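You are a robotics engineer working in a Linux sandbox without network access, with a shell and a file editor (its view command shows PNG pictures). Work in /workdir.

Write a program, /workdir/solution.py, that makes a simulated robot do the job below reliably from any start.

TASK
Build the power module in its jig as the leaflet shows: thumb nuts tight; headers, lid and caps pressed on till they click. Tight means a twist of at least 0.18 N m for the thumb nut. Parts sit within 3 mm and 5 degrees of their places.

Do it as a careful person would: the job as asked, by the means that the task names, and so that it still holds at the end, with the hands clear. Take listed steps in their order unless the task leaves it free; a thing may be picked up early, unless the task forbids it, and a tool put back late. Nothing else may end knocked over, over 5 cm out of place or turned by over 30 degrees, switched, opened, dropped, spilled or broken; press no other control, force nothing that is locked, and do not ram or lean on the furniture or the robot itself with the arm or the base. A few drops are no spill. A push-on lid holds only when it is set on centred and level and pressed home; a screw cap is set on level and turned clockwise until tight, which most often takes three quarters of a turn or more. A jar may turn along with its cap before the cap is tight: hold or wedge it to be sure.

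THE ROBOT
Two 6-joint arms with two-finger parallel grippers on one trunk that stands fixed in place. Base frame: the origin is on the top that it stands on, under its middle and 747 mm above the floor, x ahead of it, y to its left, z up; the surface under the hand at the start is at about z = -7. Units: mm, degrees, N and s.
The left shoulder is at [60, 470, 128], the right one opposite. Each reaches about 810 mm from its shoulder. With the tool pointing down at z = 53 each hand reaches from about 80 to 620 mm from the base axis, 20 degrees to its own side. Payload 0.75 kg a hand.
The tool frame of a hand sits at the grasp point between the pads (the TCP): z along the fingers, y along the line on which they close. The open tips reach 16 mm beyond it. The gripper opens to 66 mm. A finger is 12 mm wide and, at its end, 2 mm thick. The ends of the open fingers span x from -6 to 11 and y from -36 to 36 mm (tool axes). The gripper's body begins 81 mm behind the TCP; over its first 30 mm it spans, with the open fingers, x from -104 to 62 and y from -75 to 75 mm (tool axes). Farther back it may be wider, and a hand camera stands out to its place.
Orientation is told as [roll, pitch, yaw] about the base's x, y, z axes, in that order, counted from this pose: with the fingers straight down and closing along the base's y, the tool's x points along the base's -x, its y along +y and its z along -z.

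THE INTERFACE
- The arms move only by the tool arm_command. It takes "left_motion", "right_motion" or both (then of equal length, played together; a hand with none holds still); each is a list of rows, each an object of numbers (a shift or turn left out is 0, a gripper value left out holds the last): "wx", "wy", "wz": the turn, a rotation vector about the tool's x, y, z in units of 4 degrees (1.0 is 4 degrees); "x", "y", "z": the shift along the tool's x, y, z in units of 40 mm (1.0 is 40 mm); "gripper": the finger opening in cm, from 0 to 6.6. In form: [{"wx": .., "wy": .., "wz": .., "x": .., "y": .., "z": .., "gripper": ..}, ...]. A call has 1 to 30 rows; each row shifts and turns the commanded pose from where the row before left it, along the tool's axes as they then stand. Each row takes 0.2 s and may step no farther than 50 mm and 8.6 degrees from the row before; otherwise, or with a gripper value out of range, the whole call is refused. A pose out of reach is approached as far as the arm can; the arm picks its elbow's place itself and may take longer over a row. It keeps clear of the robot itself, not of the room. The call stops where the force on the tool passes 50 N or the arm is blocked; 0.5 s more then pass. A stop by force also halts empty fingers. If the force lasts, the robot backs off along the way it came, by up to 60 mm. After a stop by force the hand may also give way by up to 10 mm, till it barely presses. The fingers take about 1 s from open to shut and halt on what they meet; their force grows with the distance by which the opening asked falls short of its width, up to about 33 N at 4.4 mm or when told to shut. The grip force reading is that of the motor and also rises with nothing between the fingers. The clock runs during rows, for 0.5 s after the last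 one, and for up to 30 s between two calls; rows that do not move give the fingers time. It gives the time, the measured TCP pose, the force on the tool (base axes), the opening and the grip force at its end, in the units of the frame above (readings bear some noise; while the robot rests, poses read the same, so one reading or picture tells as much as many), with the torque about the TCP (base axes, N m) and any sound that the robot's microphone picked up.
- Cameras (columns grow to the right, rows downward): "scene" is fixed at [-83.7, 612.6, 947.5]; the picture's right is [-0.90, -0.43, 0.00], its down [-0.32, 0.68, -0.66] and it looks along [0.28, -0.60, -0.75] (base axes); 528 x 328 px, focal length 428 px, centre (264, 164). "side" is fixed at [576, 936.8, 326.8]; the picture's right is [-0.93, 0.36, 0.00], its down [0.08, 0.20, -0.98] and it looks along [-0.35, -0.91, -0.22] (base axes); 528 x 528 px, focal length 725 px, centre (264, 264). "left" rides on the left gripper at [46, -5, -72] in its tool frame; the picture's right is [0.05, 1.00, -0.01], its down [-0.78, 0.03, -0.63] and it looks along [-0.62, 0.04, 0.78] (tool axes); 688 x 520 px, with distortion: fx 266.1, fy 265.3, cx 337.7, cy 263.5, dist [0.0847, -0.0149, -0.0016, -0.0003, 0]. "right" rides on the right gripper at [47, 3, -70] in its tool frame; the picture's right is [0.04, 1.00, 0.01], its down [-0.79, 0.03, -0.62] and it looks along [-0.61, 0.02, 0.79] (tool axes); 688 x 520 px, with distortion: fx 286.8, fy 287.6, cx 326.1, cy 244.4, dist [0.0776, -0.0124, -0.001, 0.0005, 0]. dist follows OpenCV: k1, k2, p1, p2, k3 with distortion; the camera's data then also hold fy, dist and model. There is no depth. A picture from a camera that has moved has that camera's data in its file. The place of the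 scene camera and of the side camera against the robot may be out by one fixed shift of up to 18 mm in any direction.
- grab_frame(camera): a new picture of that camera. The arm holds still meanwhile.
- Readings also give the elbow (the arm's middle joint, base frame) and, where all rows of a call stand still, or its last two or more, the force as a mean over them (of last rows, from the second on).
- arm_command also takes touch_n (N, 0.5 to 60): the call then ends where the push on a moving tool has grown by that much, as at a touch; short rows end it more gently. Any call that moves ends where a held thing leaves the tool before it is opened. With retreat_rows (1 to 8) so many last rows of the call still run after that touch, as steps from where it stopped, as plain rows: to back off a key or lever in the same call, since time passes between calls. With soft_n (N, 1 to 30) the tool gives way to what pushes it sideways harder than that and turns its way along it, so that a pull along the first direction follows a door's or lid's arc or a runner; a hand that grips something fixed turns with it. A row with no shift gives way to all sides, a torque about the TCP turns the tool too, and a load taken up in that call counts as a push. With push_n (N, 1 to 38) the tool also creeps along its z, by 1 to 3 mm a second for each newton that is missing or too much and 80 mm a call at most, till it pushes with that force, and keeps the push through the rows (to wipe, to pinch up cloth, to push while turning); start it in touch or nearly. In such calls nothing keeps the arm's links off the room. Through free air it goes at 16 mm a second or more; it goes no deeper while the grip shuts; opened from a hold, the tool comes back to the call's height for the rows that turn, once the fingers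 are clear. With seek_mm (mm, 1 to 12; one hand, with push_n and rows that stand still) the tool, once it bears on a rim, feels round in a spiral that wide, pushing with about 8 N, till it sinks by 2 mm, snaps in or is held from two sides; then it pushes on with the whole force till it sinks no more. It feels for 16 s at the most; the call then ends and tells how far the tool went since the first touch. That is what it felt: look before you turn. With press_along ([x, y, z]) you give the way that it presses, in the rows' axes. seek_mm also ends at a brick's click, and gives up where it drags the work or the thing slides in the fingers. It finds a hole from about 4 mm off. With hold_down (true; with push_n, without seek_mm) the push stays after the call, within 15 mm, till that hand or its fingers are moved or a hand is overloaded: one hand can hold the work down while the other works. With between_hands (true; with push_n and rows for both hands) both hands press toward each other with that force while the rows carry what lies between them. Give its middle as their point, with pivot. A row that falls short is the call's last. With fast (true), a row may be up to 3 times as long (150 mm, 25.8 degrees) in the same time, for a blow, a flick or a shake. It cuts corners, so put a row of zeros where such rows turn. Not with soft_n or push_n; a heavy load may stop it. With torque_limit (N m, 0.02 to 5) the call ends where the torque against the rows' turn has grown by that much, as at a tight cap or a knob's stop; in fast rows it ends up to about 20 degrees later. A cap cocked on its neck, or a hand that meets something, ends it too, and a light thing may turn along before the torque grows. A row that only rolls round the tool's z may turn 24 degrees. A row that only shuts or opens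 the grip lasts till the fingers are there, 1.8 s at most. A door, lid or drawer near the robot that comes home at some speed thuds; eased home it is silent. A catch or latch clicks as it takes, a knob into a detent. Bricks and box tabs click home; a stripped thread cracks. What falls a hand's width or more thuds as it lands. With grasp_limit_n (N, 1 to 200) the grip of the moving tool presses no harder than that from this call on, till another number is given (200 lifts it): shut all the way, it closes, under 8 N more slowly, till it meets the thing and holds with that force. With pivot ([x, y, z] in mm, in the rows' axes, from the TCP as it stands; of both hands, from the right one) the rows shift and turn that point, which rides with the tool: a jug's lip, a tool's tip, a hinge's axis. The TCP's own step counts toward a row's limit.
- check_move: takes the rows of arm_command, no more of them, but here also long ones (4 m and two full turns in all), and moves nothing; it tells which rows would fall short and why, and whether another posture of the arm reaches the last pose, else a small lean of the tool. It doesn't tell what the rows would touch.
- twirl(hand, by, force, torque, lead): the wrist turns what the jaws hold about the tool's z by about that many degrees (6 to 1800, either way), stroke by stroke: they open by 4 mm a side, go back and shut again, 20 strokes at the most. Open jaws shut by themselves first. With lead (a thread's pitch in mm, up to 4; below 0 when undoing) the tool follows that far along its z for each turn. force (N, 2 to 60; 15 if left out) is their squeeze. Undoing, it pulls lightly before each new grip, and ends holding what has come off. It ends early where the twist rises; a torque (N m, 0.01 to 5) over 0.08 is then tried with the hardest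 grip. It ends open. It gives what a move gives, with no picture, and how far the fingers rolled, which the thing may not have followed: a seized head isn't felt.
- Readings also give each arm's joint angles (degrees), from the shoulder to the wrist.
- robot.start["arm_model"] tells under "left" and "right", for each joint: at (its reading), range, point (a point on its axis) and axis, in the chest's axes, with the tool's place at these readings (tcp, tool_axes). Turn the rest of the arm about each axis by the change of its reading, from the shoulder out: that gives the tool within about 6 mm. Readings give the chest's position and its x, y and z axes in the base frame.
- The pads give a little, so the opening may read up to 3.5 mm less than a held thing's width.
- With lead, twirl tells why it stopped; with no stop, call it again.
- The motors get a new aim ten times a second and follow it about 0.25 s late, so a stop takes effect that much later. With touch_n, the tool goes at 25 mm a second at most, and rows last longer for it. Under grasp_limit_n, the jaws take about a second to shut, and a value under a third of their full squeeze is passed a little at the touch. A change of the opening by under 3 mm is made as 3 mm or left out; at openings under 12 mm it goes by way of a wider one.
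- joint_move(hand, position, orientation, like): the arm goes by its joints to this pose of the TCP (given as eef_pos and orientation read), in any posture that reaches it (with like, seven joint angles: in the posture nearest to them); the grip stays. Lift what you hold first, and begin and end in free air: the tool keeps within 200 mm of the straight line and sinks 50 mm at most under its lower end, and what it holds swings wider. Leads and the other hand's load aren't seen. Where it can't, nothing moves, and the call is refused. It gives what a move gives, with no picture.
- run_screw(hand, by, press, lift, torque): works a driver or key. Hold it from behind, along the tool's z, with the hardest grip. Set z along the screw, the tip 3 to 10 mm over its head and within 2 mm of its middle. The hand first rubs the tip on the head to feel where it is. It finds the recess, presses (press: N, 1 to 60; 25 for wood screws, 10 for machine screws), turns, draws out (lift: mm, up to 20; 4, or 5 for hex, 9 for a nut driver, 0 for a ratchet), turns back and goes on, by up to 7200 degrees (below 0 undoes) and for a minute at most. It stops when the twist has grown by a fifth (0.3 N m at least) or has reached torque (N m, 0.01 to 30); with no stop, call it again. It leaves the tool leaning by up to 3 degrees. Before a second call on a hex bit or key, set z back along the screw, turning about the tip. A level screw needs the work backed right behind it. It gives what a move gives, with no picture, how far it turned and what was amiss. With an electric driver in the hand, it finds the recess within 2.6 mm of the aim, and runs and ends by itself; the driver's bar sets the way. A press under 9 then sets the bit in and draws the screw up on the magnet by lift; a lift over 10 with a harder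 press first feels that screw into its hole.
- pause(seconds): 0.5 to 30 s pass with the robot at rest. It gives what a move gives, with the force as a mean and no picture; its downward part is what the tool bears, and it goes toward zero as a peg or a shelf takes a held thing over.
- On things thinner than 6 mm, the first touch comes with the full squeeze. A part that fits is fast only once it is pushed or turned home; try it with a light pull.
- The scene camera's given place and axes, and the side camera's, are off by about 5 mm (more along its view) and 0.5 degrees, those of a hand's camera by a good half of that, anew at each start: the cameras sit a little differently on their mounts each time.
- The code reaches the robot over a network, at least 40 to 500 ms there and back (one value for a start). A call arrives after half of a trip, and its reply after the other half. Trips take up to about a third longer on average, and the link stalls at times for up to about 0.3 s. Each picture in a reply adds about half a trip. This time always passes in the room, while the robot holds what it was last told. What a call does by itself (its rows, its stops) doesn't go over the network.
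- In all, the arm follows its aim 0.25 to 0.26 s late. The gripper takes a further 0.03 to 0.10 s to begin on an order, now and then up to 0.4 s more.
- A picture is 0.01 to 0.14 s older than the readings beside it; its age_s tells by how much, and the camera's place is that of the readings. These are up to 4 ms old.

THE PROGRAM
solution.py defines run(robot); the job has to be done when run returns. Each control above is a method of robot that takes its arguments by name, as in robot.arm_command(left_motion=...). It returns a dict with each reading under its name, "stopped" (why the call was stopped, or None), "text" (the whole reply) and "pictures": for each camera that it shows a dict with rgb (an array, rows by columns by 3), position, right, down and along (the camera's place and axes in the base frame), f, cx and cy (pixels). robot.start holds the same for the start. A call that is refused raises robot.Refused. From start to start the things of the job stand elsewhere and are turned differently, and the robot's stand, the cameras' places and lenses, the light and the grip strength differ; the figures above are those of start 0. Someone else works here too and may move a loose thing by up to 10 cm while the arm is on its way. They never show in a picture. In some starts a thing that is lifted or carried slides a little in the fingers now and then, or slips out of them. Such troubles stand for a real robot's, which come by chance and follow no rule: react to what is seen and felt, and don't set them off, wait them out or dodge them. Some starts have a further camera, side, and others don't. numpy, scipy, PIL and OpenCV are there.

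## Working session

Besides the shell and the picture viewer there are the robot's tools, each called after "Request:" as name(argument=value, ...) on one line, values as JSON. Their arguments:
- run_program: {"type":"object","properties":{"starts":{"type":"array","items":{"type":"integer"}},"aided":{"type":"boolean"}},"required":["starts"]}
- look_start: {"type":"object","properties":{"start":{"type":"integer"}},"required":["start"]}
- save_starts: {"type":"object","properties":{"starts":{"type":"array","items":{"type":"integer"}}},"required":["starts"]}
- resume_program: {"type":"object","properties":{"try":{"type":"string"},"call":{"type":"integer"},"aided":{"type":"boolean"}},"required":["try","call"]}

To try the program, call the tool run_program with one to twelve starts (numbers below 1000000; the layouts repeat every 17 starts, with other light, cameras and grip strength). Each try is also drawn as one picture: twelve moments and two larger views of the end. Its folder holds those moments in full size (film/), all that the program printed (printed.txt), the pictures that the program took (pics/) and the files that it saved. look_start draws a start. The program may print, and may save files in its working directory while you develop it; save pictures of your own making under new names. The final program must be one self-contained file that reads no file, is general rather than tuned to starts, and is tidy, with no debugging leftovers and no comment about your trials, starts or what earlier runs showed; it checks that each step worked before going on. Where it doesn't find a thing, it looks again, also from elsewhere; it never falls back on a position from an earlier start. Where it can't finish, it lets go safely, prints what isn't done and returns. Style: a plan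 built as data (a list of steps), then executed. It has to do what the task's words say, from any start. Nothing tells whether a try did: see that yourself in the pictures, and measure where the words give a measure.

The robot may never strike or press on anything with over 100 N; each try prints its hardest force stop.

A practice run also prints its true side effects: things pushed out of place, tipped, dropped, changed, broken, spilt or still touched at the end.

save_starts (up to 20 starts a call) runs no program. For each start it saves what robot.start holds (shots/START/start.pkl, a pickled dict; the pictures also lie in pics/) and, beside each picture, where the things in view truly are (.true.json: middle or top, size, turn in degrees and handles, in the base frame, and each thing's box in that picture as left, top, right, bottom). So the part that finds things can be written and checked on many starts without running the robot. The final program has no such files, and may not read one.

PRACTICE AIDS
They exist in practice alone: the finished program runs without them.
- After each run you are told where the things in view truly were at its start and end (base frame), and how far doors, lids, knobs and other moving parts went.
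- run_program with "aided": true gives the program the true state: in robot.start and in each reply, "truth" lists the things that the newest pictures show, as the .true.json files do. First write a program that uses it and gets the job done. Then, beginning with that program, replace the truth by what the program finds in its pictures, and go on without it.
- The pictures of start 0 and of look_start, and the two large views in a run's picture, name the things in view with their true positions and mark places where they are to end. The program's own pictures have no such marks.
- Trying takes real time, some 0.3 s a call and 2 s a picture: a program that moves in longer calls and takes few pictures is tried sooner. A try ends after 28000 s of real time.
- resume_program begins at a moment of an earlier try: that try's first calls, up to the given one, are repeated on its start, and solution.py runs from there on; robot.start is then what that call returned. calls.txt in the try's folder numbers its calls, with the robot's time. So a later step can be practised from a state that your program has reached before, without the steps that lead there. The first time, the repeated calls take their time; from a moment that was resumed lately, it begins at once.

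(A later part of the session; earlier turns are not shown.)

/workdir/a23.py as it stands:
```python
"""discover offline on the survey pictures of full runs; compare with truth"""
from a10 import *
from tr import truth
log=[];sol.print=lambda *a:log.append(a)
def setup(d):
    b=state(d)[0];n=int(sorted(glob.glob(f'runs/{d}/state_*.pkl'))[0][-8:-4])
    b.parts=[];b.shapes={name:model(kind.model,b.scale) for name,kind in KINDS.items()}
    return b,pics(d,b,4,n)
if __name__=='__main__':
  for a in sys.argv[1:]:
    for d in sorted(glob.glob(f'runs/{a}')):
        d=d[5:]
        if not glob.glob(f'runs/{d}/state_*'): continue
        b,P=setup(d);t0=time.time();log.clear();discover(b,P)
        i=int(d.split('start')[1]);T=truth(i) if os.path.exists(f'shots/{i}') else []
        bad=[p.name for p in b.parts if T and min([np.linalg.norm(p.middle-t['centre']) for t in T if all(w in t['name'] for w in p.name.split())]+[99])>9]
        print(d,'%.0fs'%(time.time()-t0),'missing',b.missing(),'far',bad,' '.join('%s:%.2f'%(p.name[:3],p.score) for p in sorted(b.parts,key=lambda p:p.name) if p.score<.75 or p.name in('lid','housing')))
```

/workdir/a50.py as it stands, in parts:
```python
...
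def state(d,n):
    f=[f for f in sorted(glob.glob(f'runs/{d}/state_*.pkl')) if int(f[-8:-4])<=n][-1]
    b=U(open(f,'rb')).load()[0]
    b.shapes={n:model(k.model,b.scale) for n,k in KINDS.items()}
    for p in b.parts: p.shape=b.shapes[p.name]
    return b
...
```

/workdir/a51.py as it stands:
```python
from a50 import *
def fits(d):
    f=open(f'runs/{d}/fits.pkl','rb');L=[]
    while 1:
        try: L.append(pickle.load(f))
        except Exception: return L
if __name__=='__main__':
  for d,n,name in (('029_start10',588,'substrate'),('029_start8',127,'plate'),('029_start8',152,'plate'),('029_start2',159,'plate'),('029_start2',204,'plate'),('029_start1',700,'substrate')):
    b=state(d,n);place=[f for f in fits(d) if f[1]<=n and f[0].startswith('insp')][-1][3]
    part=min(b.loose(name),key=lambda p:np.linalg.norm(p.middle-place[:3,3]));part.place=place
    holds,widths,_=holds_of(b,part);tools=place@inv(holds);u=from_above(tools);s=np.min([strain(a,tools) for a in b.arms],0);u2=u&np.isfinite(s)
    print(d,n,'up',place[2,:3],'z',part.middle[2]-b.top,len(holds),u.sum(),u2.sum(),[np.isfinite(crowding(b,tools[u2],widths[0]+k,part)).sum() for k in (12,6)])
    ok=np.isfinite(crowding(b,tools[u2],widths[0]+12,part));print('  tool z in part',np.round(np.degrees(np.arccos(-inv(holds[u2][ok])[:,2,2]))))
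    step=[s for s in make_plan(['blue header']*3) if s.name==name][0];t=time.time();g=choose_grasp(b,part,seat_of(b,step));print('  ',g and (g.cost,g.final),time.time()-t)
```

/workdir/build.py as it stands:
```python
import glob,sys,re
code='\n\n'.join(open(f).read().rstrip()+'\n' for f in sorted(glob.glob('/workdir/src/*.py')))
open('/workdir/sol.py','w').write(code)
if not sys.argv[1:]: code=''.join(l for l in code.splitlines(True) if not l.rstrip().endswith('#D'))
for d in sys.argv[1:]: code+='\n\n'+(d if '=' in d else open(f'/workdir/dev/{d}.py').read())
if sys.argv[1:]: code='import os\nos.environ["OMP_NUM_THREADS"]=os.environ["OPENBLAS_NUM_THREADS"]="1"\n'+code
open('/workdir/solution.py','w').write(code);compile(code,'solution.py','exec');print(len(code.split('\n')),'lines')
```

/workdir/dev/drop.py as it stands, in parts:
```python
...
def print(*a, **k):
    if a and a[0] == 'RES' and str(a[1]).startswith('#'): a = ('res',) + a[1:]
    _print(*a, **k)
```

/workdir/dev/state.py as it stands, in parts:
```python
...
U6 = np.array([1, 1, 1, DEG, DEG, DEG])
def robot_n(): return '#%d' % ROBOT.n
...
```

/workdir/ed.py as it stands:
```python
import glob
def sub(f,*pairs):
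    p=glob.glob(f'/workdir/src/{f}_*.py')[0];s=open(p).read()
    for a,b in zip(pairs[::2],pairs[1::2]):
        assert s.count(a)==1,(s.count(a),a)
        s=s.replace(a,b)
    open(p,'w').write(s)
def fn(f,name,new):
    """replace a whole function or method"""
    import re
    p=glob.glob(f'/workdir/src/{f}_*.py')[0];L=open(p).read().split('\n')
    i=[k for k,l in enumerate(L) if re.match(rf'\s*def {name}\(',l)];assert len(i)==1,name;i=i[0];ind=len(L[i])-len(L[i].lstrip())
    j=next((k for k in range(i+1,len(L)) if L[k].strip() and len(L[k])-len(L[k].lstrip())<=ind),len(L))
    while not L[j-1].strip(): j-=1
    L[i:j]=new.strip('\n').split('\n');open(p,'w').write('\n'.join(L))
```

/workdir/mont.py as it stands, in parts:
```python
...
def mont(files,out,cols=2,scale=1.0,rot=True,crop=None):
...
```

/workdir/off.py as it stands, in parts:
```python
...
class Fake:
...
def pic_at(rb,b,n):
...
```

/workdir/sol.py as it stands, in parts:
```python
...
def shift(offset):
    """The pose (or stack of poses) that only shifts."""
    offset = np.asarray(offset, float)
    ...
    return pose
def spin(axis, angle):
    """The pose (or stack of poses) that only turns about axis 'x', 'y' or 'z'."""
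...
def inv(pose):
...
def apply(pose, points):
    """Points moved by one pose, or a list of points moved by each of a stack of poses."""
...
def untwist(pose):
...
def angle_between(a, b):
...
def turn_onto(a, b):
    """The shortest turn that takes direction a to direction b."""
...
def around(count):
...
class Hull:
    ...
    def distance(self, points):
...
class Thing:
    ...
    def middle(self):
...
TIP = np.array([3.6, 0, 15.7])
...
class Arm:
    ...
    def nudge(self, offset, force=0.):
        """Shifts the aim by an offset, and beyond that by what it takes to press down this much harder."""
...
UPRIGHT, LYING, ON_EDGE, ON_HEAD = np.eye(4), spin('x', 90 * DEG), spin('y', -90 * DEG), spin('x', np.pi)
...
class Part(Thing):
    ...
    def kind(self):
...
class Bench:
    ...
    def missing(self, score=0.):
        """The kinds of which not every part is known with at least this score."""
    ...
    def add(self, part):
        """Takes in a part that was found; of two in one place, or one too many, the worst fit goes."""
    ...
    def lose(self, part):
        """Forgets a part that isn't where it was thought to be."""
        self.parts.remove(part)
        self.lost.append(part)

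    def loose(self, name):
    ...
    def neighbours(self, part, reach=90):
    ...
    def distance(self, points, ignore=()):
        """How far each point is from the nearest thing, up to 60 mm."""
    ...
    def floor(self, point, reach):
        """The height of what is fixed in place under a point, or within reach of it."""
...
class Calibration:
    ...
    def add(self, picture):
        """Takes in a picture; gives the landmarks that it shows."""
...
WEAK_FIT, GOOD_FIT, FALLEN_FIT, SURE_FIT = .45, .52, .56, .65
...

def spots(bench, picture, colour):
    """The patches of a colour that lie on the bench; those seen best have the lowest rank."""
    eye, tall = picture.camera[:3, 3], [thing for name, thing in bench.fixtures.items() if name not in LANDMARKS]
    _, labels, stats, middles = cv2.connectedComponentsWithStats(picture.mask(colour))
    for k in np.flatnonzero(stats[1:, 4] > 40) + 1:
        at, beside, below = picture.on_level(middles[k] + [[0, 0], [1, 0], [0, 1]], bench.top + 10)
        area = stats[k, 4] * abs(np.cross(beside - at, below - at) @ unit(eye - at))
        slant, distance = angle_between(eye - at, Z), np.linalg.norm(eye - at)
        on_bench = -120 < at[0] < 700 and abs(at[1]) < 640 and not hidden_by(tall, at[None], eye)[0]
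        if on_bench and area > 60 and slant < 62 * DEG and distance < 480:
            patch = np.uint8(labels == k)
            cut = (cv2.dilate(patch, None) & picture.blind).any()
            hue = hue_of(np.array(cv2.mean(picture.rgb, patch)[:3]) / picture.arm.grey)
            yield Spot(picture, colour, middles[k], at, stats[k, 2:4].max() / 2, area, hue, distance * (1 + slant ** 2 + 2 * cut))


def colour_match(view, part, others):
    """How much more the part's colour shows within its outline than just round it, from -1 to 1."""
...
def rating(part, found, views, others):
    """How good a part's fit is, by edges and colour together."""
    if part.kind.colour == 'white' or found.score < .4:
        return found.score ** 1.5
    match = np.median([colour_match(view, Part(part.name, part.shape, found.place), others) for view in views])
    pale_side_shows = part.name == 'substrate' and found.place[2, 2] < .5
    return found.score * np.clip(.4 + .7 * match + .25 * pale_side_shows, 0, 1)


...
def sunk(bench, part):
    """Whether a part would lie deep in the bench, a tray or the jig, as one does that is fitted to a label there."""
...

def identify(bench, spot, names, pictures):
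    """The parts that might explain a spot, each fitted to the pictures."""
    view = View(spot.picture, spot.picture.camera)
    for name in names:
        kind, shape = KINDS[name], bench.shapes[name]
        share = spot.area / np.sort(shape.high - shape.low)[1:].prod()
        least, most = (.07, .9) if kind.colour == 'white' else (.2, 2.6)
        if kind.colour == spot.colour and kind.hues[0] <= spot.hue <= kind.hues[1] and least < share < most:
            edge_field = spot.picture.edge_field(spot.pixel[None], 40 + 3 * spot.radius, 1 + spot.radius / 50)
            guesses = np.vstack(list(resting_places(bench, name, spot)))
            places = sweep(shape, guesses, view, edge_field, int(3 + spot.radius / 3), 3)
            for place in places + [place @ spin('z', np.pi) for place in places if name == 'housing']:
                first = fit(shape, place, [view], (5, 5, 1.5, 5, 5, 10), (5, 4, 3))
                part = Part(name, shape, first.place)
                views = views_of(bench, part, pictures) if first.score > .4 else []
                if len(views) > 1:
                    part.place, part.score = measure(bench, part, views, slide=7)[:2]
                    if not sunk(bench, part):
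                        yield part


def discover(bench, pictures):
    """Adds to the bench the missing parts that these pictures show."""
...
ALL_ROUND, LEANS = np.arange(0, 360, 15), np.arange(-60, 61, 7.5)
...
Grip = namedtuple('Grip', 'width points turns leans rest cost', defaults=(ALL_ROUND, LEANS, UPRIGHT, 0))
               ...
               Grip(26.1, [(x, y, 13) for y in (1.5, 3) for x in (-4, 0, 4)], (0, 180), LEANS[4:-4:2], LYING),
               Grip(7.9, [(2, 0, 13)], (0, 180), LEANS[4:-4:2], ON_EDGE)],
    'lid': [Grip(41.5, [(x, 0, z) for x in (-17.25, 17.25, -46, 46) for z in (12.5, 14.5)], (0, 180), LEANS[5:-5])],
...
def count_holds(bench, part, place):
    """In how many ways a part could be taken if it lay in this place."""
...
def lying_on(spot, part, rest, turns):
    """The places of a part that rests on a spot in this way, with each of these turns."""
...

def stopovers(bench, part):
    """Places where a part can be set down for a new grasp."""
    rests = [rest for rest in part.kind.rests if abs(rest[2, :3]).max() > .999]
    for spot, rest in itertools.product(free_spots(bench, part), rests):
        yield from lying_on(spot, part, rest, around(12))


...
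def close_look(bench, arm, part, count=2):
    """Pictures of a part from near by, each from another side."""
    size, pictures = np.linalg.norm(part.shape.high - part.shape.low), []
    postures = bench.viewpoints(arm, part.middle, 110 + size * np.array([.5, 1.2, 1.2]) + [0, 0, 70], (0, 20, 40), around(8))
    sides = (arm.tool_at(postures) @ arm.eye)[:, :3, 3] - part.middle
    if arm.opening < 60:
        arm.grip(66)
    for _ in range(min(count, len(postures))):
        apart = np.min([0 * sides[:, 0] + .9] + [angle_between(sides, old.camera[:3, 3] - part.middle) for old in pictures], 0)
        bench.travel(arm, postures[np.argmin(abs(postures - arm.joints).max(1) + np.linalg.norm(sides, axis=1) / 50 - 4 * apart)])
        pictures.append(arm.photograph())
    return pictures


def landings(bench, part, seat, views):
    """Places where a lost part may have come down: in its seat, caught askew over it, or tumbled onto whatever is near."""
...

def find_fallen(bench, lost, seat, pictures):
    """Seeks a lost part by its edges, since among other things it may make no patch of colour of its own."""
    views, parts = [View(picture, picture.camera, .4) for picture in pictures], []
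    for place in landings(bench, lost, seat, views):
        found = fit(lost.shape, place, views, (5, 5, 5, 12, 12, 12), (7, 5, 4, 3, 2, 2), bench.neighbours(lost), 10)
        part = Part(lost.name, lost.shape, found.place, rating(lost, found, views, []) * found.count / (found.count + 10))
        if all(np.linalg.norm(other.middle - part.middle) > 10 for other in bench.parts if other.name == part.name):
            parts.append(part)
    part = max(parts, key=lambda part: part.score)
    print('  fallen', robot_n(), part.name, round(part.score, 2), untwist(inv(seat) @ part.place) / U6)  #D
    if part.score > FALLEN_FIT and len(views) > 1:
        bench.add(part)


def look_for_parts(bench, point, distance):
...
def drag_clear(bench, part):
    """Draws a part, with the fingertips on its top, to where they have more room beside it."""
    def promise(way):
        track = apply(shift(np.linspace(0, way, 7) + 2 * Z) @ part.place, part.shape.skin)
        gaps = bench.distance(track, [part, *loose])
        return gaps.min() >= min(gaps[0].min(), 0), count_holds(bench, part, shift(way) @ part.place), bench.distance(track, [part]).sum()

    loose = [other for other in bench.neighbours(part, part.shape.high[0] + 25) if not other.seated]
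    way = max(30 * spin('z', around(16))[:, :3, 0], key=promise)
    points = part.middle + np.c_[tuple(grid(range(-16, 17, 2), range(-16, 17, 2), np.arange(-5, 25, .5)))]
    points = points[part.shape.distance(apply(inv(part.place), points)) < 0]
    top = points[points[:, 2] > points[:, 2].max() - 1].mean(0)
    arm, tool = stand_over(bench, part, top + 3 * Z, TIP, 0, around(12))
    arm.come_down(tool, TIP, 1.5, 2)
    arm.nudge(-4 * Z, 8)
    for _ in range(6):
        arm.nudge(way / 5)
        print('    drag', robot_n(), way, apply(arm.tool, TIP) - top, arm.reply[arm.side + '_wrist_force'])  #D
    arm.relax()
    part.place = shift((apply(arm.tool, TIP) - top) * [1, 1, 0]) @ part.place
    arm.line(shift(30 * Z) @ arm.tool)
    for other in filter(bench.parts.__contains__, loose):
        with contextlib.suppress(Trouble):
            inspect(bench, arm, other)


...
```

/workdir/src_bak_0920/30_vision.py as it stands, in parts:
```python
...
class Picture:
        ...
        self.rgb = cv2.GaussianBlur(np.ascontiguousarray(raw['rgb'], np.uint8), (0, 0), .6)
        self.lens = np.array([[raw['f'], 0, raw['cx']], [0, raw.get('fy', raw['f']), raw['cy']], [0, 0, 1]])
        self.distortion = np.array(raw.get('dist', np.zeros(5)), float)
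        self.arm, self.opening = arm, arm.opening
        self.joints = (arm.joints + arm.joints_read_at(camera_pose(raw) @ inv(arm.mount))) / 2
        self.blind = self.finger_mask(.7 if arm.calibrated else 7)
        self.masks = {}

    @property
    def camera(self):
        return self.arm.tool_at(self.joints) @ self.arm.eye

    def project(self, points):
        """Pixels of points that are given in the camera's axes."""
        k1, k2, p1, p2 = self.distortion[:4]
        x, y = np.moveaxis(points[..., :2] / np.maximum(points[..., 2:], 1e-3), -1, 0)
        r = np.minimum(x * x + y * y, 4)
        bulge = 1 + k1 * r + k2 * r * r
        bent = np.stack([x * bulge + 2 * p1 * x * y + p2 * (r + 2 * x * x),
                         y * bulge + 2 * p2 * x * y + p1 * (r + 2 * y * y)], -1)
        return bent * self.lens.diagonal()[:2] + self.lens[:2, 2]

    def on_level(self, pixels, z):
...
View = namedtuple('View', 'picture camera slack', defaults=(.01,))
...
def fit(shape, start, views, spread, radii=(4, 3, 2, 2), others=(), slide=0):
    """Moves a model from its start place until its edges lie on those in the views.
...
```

```bash
cd /workdir && cp -r src src_bak_1215 && cat > /tmp/e1.py <<'E'
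from ed import *
sub(60,'''        """Forgets a part that isn't where it was thought to be."""
        self.parts.remove(part)
        self.lost.append(part)
''','''        """Forgets a part that isn't where it was thought to be; if it surely was there, the search begins there."""
        self.parts.remove(part)
        if part.score >= SURE_FIT:
            self.lost.append(part)
''')
sub(75,'''def spots(bench, picture, colour):
''','''def unexplained(bench, picture, colour):
    """The picture's mask for a colour, less the loose parts that are well known."""
    mask = picture.mask(colour).copy()
    for part in bench.parts:
        skin = apply(inv(picture.camera) @ part.place, part.shape.skin)
        if part.kind.colour == colour and part.score >= SURE_FIT and not part.seated and (angle_between(skin, Z) < 1).all():
            cv2.fillConvexPoly(mask, cv2.convexHull(np.int32(np.rint(picture.project(skin)))), 0)
    return mask


def spots(bench, picture, colour):
''','cv2.connectedComponentsWithStats(picture.mask(colour))','cv2.connectedComponentsWithStats(unexplained(bench, picture, colour))',
'if not sunk(bench, part):','if not sunk(bench, part) and not mimicked(bench, part):',
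'''def identify(''','''def mimicked(bench, part):
    """Whether a part is a tipped substrate on the housing, whose walls and copper floor look like one."""
    housings = [other for other in bench.neighbours(part, 20) if other.name == 'housing' and other.seated]
    return part.tipped and bool(housings)


def identify(''',
'''    pale_side_shows = part.name == 'substrate' and found.place[2, 2] < .5
    return found.score * np.clip(.4 + .7 * match + .25 * pale_side_shows, 0, 1)''','''    return found.score * np.clip(.4 + .7 * match + .25 * part.tipped, 0, 1)''',
'''    match = np.median([colour_match(view, Part(part.name, part.shape, found.place), others) for view in views])''',
'''    part = Part(part.name, part.shape, found.place)
    match = np.median([colour_match(view, part, others) for view in views])''')
sub(50,'''    @property
    def flip(self):''','''    @property
    def tipped(self):
        """Whether it is a substrate that has fallen over, and so may show its pale side."""
        return self.name == 'substrate' and self.place[2, 2] < .5

    @property
    def flip(self):''')
fn(82,'find_fallen','''
def find_fallen(bench, lost, seat, pictures):
    """Seeks a lost part by its edges, since among other things it may make no patch of colour of its own."""
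    views, parts = [View(picture, picture.camera, .4) for picture in pictures], []
    for place in landings(bench, lost, seat, views) if len(views) > 1 else ():
        found = fit(lost.shape, place, views, (5, 5, 5, 12, 12, 12), (7, 5, 4, 3, 2, 2), bench.neighbours(lost), 10)
        part = Part(lost.name, lost.shape, found.place, rating(lost, found, views, []) * found.count / (found.count + 10))
        is_new = all(np.linalg.norm(other.middle - part.middle) > 10 for other in bench.parts if other.name == part.name)
        if is_new and part.score > FALLEN_FIT and not mimicked(bench, part):
            parts.append(part)
    print('  fallen', robot_n(), lost.name, [(round(p.score, 2), untwist(inv(seat) @ p.place) / U6) for p in sorted(parts, key=lambda p: -p.score)[:1]])  #D
    if parts:
        bench.add(max(parts, key=lambda part: part.score))
''')
sub(82,'''    return pictures
    

def search''','''    return pictures


def search''')
sub(80,'''               Grip(7.9, [(2, 0, 13)], (0, 180), LEANS[4:-4:2], ON_EDGE)],''','''               Grip(7.9, [(2, 0, 13)], (0, 180), LEANS[4:-4:2], ON_EDGE),
               Grip(18.1, [(0, 0, 23)], (90, 270), LEANS[4:-4:2], cost=5),
               Grip(18.1, [(0, 0, 4.5)], (90, 270), LEANS[2:-2:2], ON_HEAD, 5)],''',
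'''def stopovers(''','''def lying_flat(bench, part, point):
    """The place of a part that has come to rest at a point, with the least turn from how it now leans."""
    up = max((part.place[:3, :3] @ rest[2, :3] for rest in part.kind.rests), key=lambda up: up[2])
    rest = turn_onto(up, Z) @ shift(-part.place[:3, 3]) @ part.place
    return lying_on(np.r_[point[:2], bench.floor(point, 0)], part, rest, 0)


def stopovers(''')
sub(85,'''        gaps = bench.distance(track, [part, *loose])
        return gaps.min() >= min(gaps[0].min(), 0), count_holds(bench, part, shift(way) @ part.place), bench.distance(track, [part]).sum()
''','''        gaps, holds = bench.distance(track, [part, *loose]), count_holds(bench, part, lying_flat(bench, part, part.middle + way))
        return gaps.min() >= min(gaps[0].min(), 0), holds, bench.distance(track, [part]).sum()
''','''        arm.nudge(way / 5)
        print('    drag', robot_n(), way, apply(arm.tool, TIP) - top, arm.reply[arm.side + '_wrist_force'])  #D
''','''        if arm.force_felt < 28:
            arm.nudge(way / 5)
        print('    drag', robot_n(), way, apply(arm.tool, TIP) - top, arm.reply[arm.side + '_wrist_force'])  #D
''')
E
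python3 /tmp/e1.py && python3 build.py log state main drop "DEV.update(tries=11)" && grep -h -E "^    drag" runs/030_start8/out.txt runs/028_start58/out.txt | tail -12; sed -n 1,75p src/30_vision.py
```

```text
2329 lines
    drag #323 [30.  0.  0.] [ 0.7  -0.14  1.17] [-6.0, 8.6, 16.7]
    drag #324 [30.  0.  0.] [ 3.99 -1.91  0.47] [-6.9, 7.6, 16.7]
    drag #325 [30.  0.  0.] [ 7.47 -3.28 -0.23] [-6.3, 6.3, 16.0]
    drag #326 [30.  0.  0.] [12.95 -3.91 -1.14] [-7.7, 7.3, 14.2]
    drag #327 [30.  0.  0.] [16.95 -4.49 -1.94] [-8.1, 6.5, 12.6]
    drag #328 [30.  0.  0.] [23.08 -4.32 -3.28] [-7.9, 6.7, 12.7]
    drag #122 [-30.   0.   0.] [ 0.83 -1.13  1.59] [7.9, -1.3, 19.0]
    drag #123 [-30.   0.   0.] [-5.   -1.86  1.69] [7.2, -2.1, 19.0]
    drag #124 [-30.   0.   0.] [-10.72  -2.17   1.6 ] [7.6, -3.0, 18.0]
    drag #125 [-30.   0.   0.] [-16.98  -2.78   1.7 ] [6.9, -3.5, 17.4]
    drag #126 [-30.   0.   0.] [-23.99  -2.35   2.07] [5.4, -2.2, 16.4]
    drag #127 [-30.   0.   0.] [-29.23  -2.76   2.08] [7.4, -4.0, 17.6]
# ---------------------------------------------------------------- pictures and model fitting

class Picture:
    """A hand camera's picture, with the arm's state when it was taken."""

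    def __init__(self, raw, arm):
        self.rgb = cv2.GaussianBlur(np.ascontiguousarray(raw['rgb'], np.uint8), (0, 0), .6)
        self.lens = np.array([[raw['f'], 0, raw['cx']], [0, raw.get('fy', raw['f']), raw['cy']], [0, 0, 1]])
        self.distortion = np.array(raw.get('dist', np.zeros(5)), float)
        self.arm, self.opening = arm, arm.opening
        self.joints = (arm.joints + arm.joints_read_at(camera_pose(raw) @ inv(arm.mount))) / 2
        self.blind = self.finger_mask(.7 if arm.calibrated else 7)
        self.masks = {}

    @property
    def camera(self):
        return self.arm.tool_at(self.joints) @ self.arm.eye

    def project(self, points):
        """Pixels of points that are given in the camera's axes."""
        k1, k2, p1, p2 = self.distortion[:4]
        x, y = np.moveaxis(points[..., :2] / np.maximum(points[..., 2:], 1e-3), -1, 0)
        r = np.minimum(x * x + y * y, 4)
        bulge = 1 + k1 * r + k2 * r * r
        bent = np.stack([x * bulge + 2 * p1 * x * y + p2 * (r + 2 * x * x),
                         y * bulge + 2 * p2 * x * y + p1 * (r + 2 * y * y)], -1)
        return bent * self.lens.diagonal()[:2] + self.lens[:2, 2]

    def on_level(self, pixels, z):
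        """Where the rays through these pixels come down to height z; nan where they don't."""
        pixels = np.asarray(pixels, float).reshape(-1, 1, 2)
        flat = cv2.undistortPointsIter(pixels, self.lens, self.distortion, None, None, (3, 20, 1e-6))
        camera = self.camera
        rays = unit(at_height(flat[:, 0], 1)) @ camera[:3, :3].T
        return camera[:3, 3] + rays * (z - camera[2, 3]) / np.where(rays[:, 2:] < -.1, rays[:, 2:], np.nan)

    def finger_mask(self, grow):
        mask = np.pad(np.zeros(np.subtract(self.rgb.shape[:2], 6), np.uint8), 3, constant_values=1)
        corners = finger_corners([15.7, 8, 0, -10, -20, -30, -40, -50, -72], self.opening, grow)
        for finger in self.project(apply(inv(self.arm.eye), corners)):
            for pair in zip(finger, finger[1:]):
                cv2.fillConvexPoly(mask, cv2.convexHull(np.rint(np.vstack(pair)).astype(np.int32)), 1)
        return mask

    def is_blind(self, pixels):
        rows, columns = self.blind.shape
        column, row = np.moveaxis(np.rint(np.clip(pixels, 0, [columns - 1, rows - 1])).astype(int), -1, 0)
        return self.blind[row, column] > 0

    def colours_at(self, points):
        """The colours at a sheet of points in the base frame; nan where they are out of sight."""
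        pixels = self.project(apply(inv(self.camera), points))
        colours = cv2.remap(self.rgb, pixels.astype(np.float32), None, cv2.INTER_LINEAR).astype(np.float32)
        colours[self.is_blind(pixels)] = np.nan
        return colours

    def mask(self, colour):
        """The pixels that are 'warm', 'green', or more 'blue' or 'white' than their surroundings."""
        if colour not in self.masks:
            red, green, blue = cv2.split(self.rgb / np.float32(self.arm.grey))
            if colour == 'warm':
                mask = (red > 1.45 * np.minimum(blue, green) + .05) & (red > .8 * green) & (red > blue)
            elif colour == 'green':
                mask = green > 1.35 * np.maximum(red, blue) + .05
            elif colour == 'blue':
                tint = 4 * (blue - green) / (blue + green + .1)
                mask = (tint > np.clip(local_median(tint) + .2, .5, 1.1)) & (blue > 2.1 * red + .02)
            else:
                brightest = np.maximum(np.maximum(red, blue), green)
                level = np.minimum(red, blue)
                mask = (level > np.clip(1.3 * local_median(level), .85, 1.4)) & (level > .7 * brightest)
            self.masks[colour] = np.packbits(mask & (self.blind == 0), 1)
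        return np.unpackbits(self.masks[colour], 1, self.blind.shape[1])

    def edge_field(self, pixels, margin, blur):
```

```bash
cd /workdir && grep -c -E "mimicked|unexplained|lying_flat" sol.py && cat > a55.py <<'E'
from a51 import *
import sol
sol.print=lambda *a,**k:None
def redo(d,lo,hi,name):
    rb=Fake('runs/'+d);b=state(d,lo)
    F=[f for f in fits(d) if f[1]<=lo and f[0].startswith('insp')]
    step=b.loose(name);jig=b.fixtures['jig'].place[:3,3]
    b.parts.remove(min(step,key=lambda p:np.linalg.norm(p.middle-jig)))
    N=[k for k in rb.png if lo<k<=hi];print(d,'missing',b.missing(),len(N))
    for k in range(0,len(N)-1,2):
        keep=list(b.parts);discover(b,[pic_at(rb,b,n) for n in N[k:k+2]])
        new=[p for p in b.parts if p not in keep]
        for p in new: print('  ',N[k],p.name,round(p.score,2),p.middle,p.place[2,:3])
        b.parts=keep
redo('030_start5',421,575,'nut');redo('030_start1',591,612,'substrate');redo('030_start12',1163,1318,'lid')
d='030_start8';b=state(d,100)
for a in b.arms:a.tried=[]
p=b.loose('plate')[0];p.place=[f[3] for f in fits(d) if f[1]==162][0]
print([int(count_holds(b,p,lying_flat(b,p,p.middle+w))) for w in 30*spin('z',around(16))[:,:3,0]])
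E
python3 a55.py
```

```text
7
030_start5 missing ['nut', 'blue header'] 60
   425 nut 0.73 [ 228.49 -142.76    9.01] [ 1.   -0.    0.07]
   430 nut 0.7 [ 227.61 -142.62    7.09] [ 1.   -0.    0.08]
   435 nut 0.66 [ 229.63 -144.     10.29] [ 1.   -0.    0.05]
   440 nut 0.69 [ 229.24 -144.32    9.99] [1.   0.   0.04]
   460 blue header 0.74 [ 182.17 -406.73    2.6 ] [-0.  1.  0.]
   465 blue header 0.81 [ 181.89 -406.29    2.97] [-0.    1.   -0.01]
   507 nut 0.67 [ 229.79 -144.13    9.61] [ 1.   -0.    0.04]
   512 nut 0.7 [ 228.84 -144.86    7.97] [ 1.   -0.    0.04]
   532 nut 0.7 [ 228.64 -141.89    7.42] [1.   0.   0.08]
   532 blue header 0.76 [ 181.56 -406.27    1.28] [-0.06  1.   -0.07]
   537 blue header 0.81 [ 181.95 -407.27    1.34] [-0.01  1.    0.  ]
   537 nut 0.75 [ 230.05 -142.49    7.84] [1.   0.   0.09]
030_start1 missing ['substrate'] 8
   610 substrate 0.46 [243.72 -29.09  66.92] [ 0.  -1.  -0.1]
030_start12 missing ['lid'] 60
[36, 36, 0, 0, 0, 0, 0, 0, 0, 0, 0, 0, 0, 0, 36, 36]
```

```bash
cd /workdir && cat > /tmp/e1.py <<'E'
from ed import *
sub(75,'bench.neighbours(part, 20)','bench.neighbours(part, 45)',
'''    return part.tipped and bool(housings)''','''    return part.tipped and any(part.middle[2] > housing.place[2, 3] for housing in housings)''')
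E
python3 /tmp/e1.py && python3 build.py log state main "DEV.update(tries=11)" && cat > a56.py <<'E'
from a51 import *
d='030_start1';rb=Fake('runs/'+d);b=state(d,591)
N=[k for k in rb.png if 591<k<=612];ims=[]
for n in N[:6]:
    p=pic_at(rb,b,n);c=p.project(apply(inv(p.camera),np.array([404,-408,8.])))
    ims.append(cv2.resize(cv2.getRectSubPix(np.ascontiguousarray(p.rgb[...,::-1]),(130,130),tuple(map(float,np.clip(c,0,[687,519])))),(260,260))[::-1,::-1].copy())
    print(n,c,[(s.at.round(),round(s.area),round(s.hue)) for s in spots(b,p,'warm') if np.linalg.norm(s.at[:2]-[404,-408])<50])
mont(ims,'v/m.png',6,1,False)
E
python3 a56.py; python3 a23.py '027_start5[345]' | tail -8 | cut -c1-200
```

```text
2297 lines
595 [612.35 156.9 ] [(array([ 414., -412.,    2.]), 168, 31)]
597 [516.66 251.65] []
600 [517.8  170.18] [(array([ 413., -410.,    2.]), 227, 31)]
602 [473.28 229.63] [(array([ 416., -412.,    2.]), 82, 31)]
605 [1057.1   454.64] []
607 [-8.89e+10  3.25e+10] []
027_start53 12s missing [] far [] blu:0.69 cap:0.73 cap:0.71 hou:0.95 lid:0.86 nut:0.56 nut:0.57 yel:0.66
027_start54 21s missing [] far [] blu:0.73 cap:0.74 hou:0.92 lid:0.65 nut:0.68 nut:0.70 sub:0.65
027_start55 13s missing [] far [] hou:0.94 lid:0.89 nut:0.71 nut:0.74
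```

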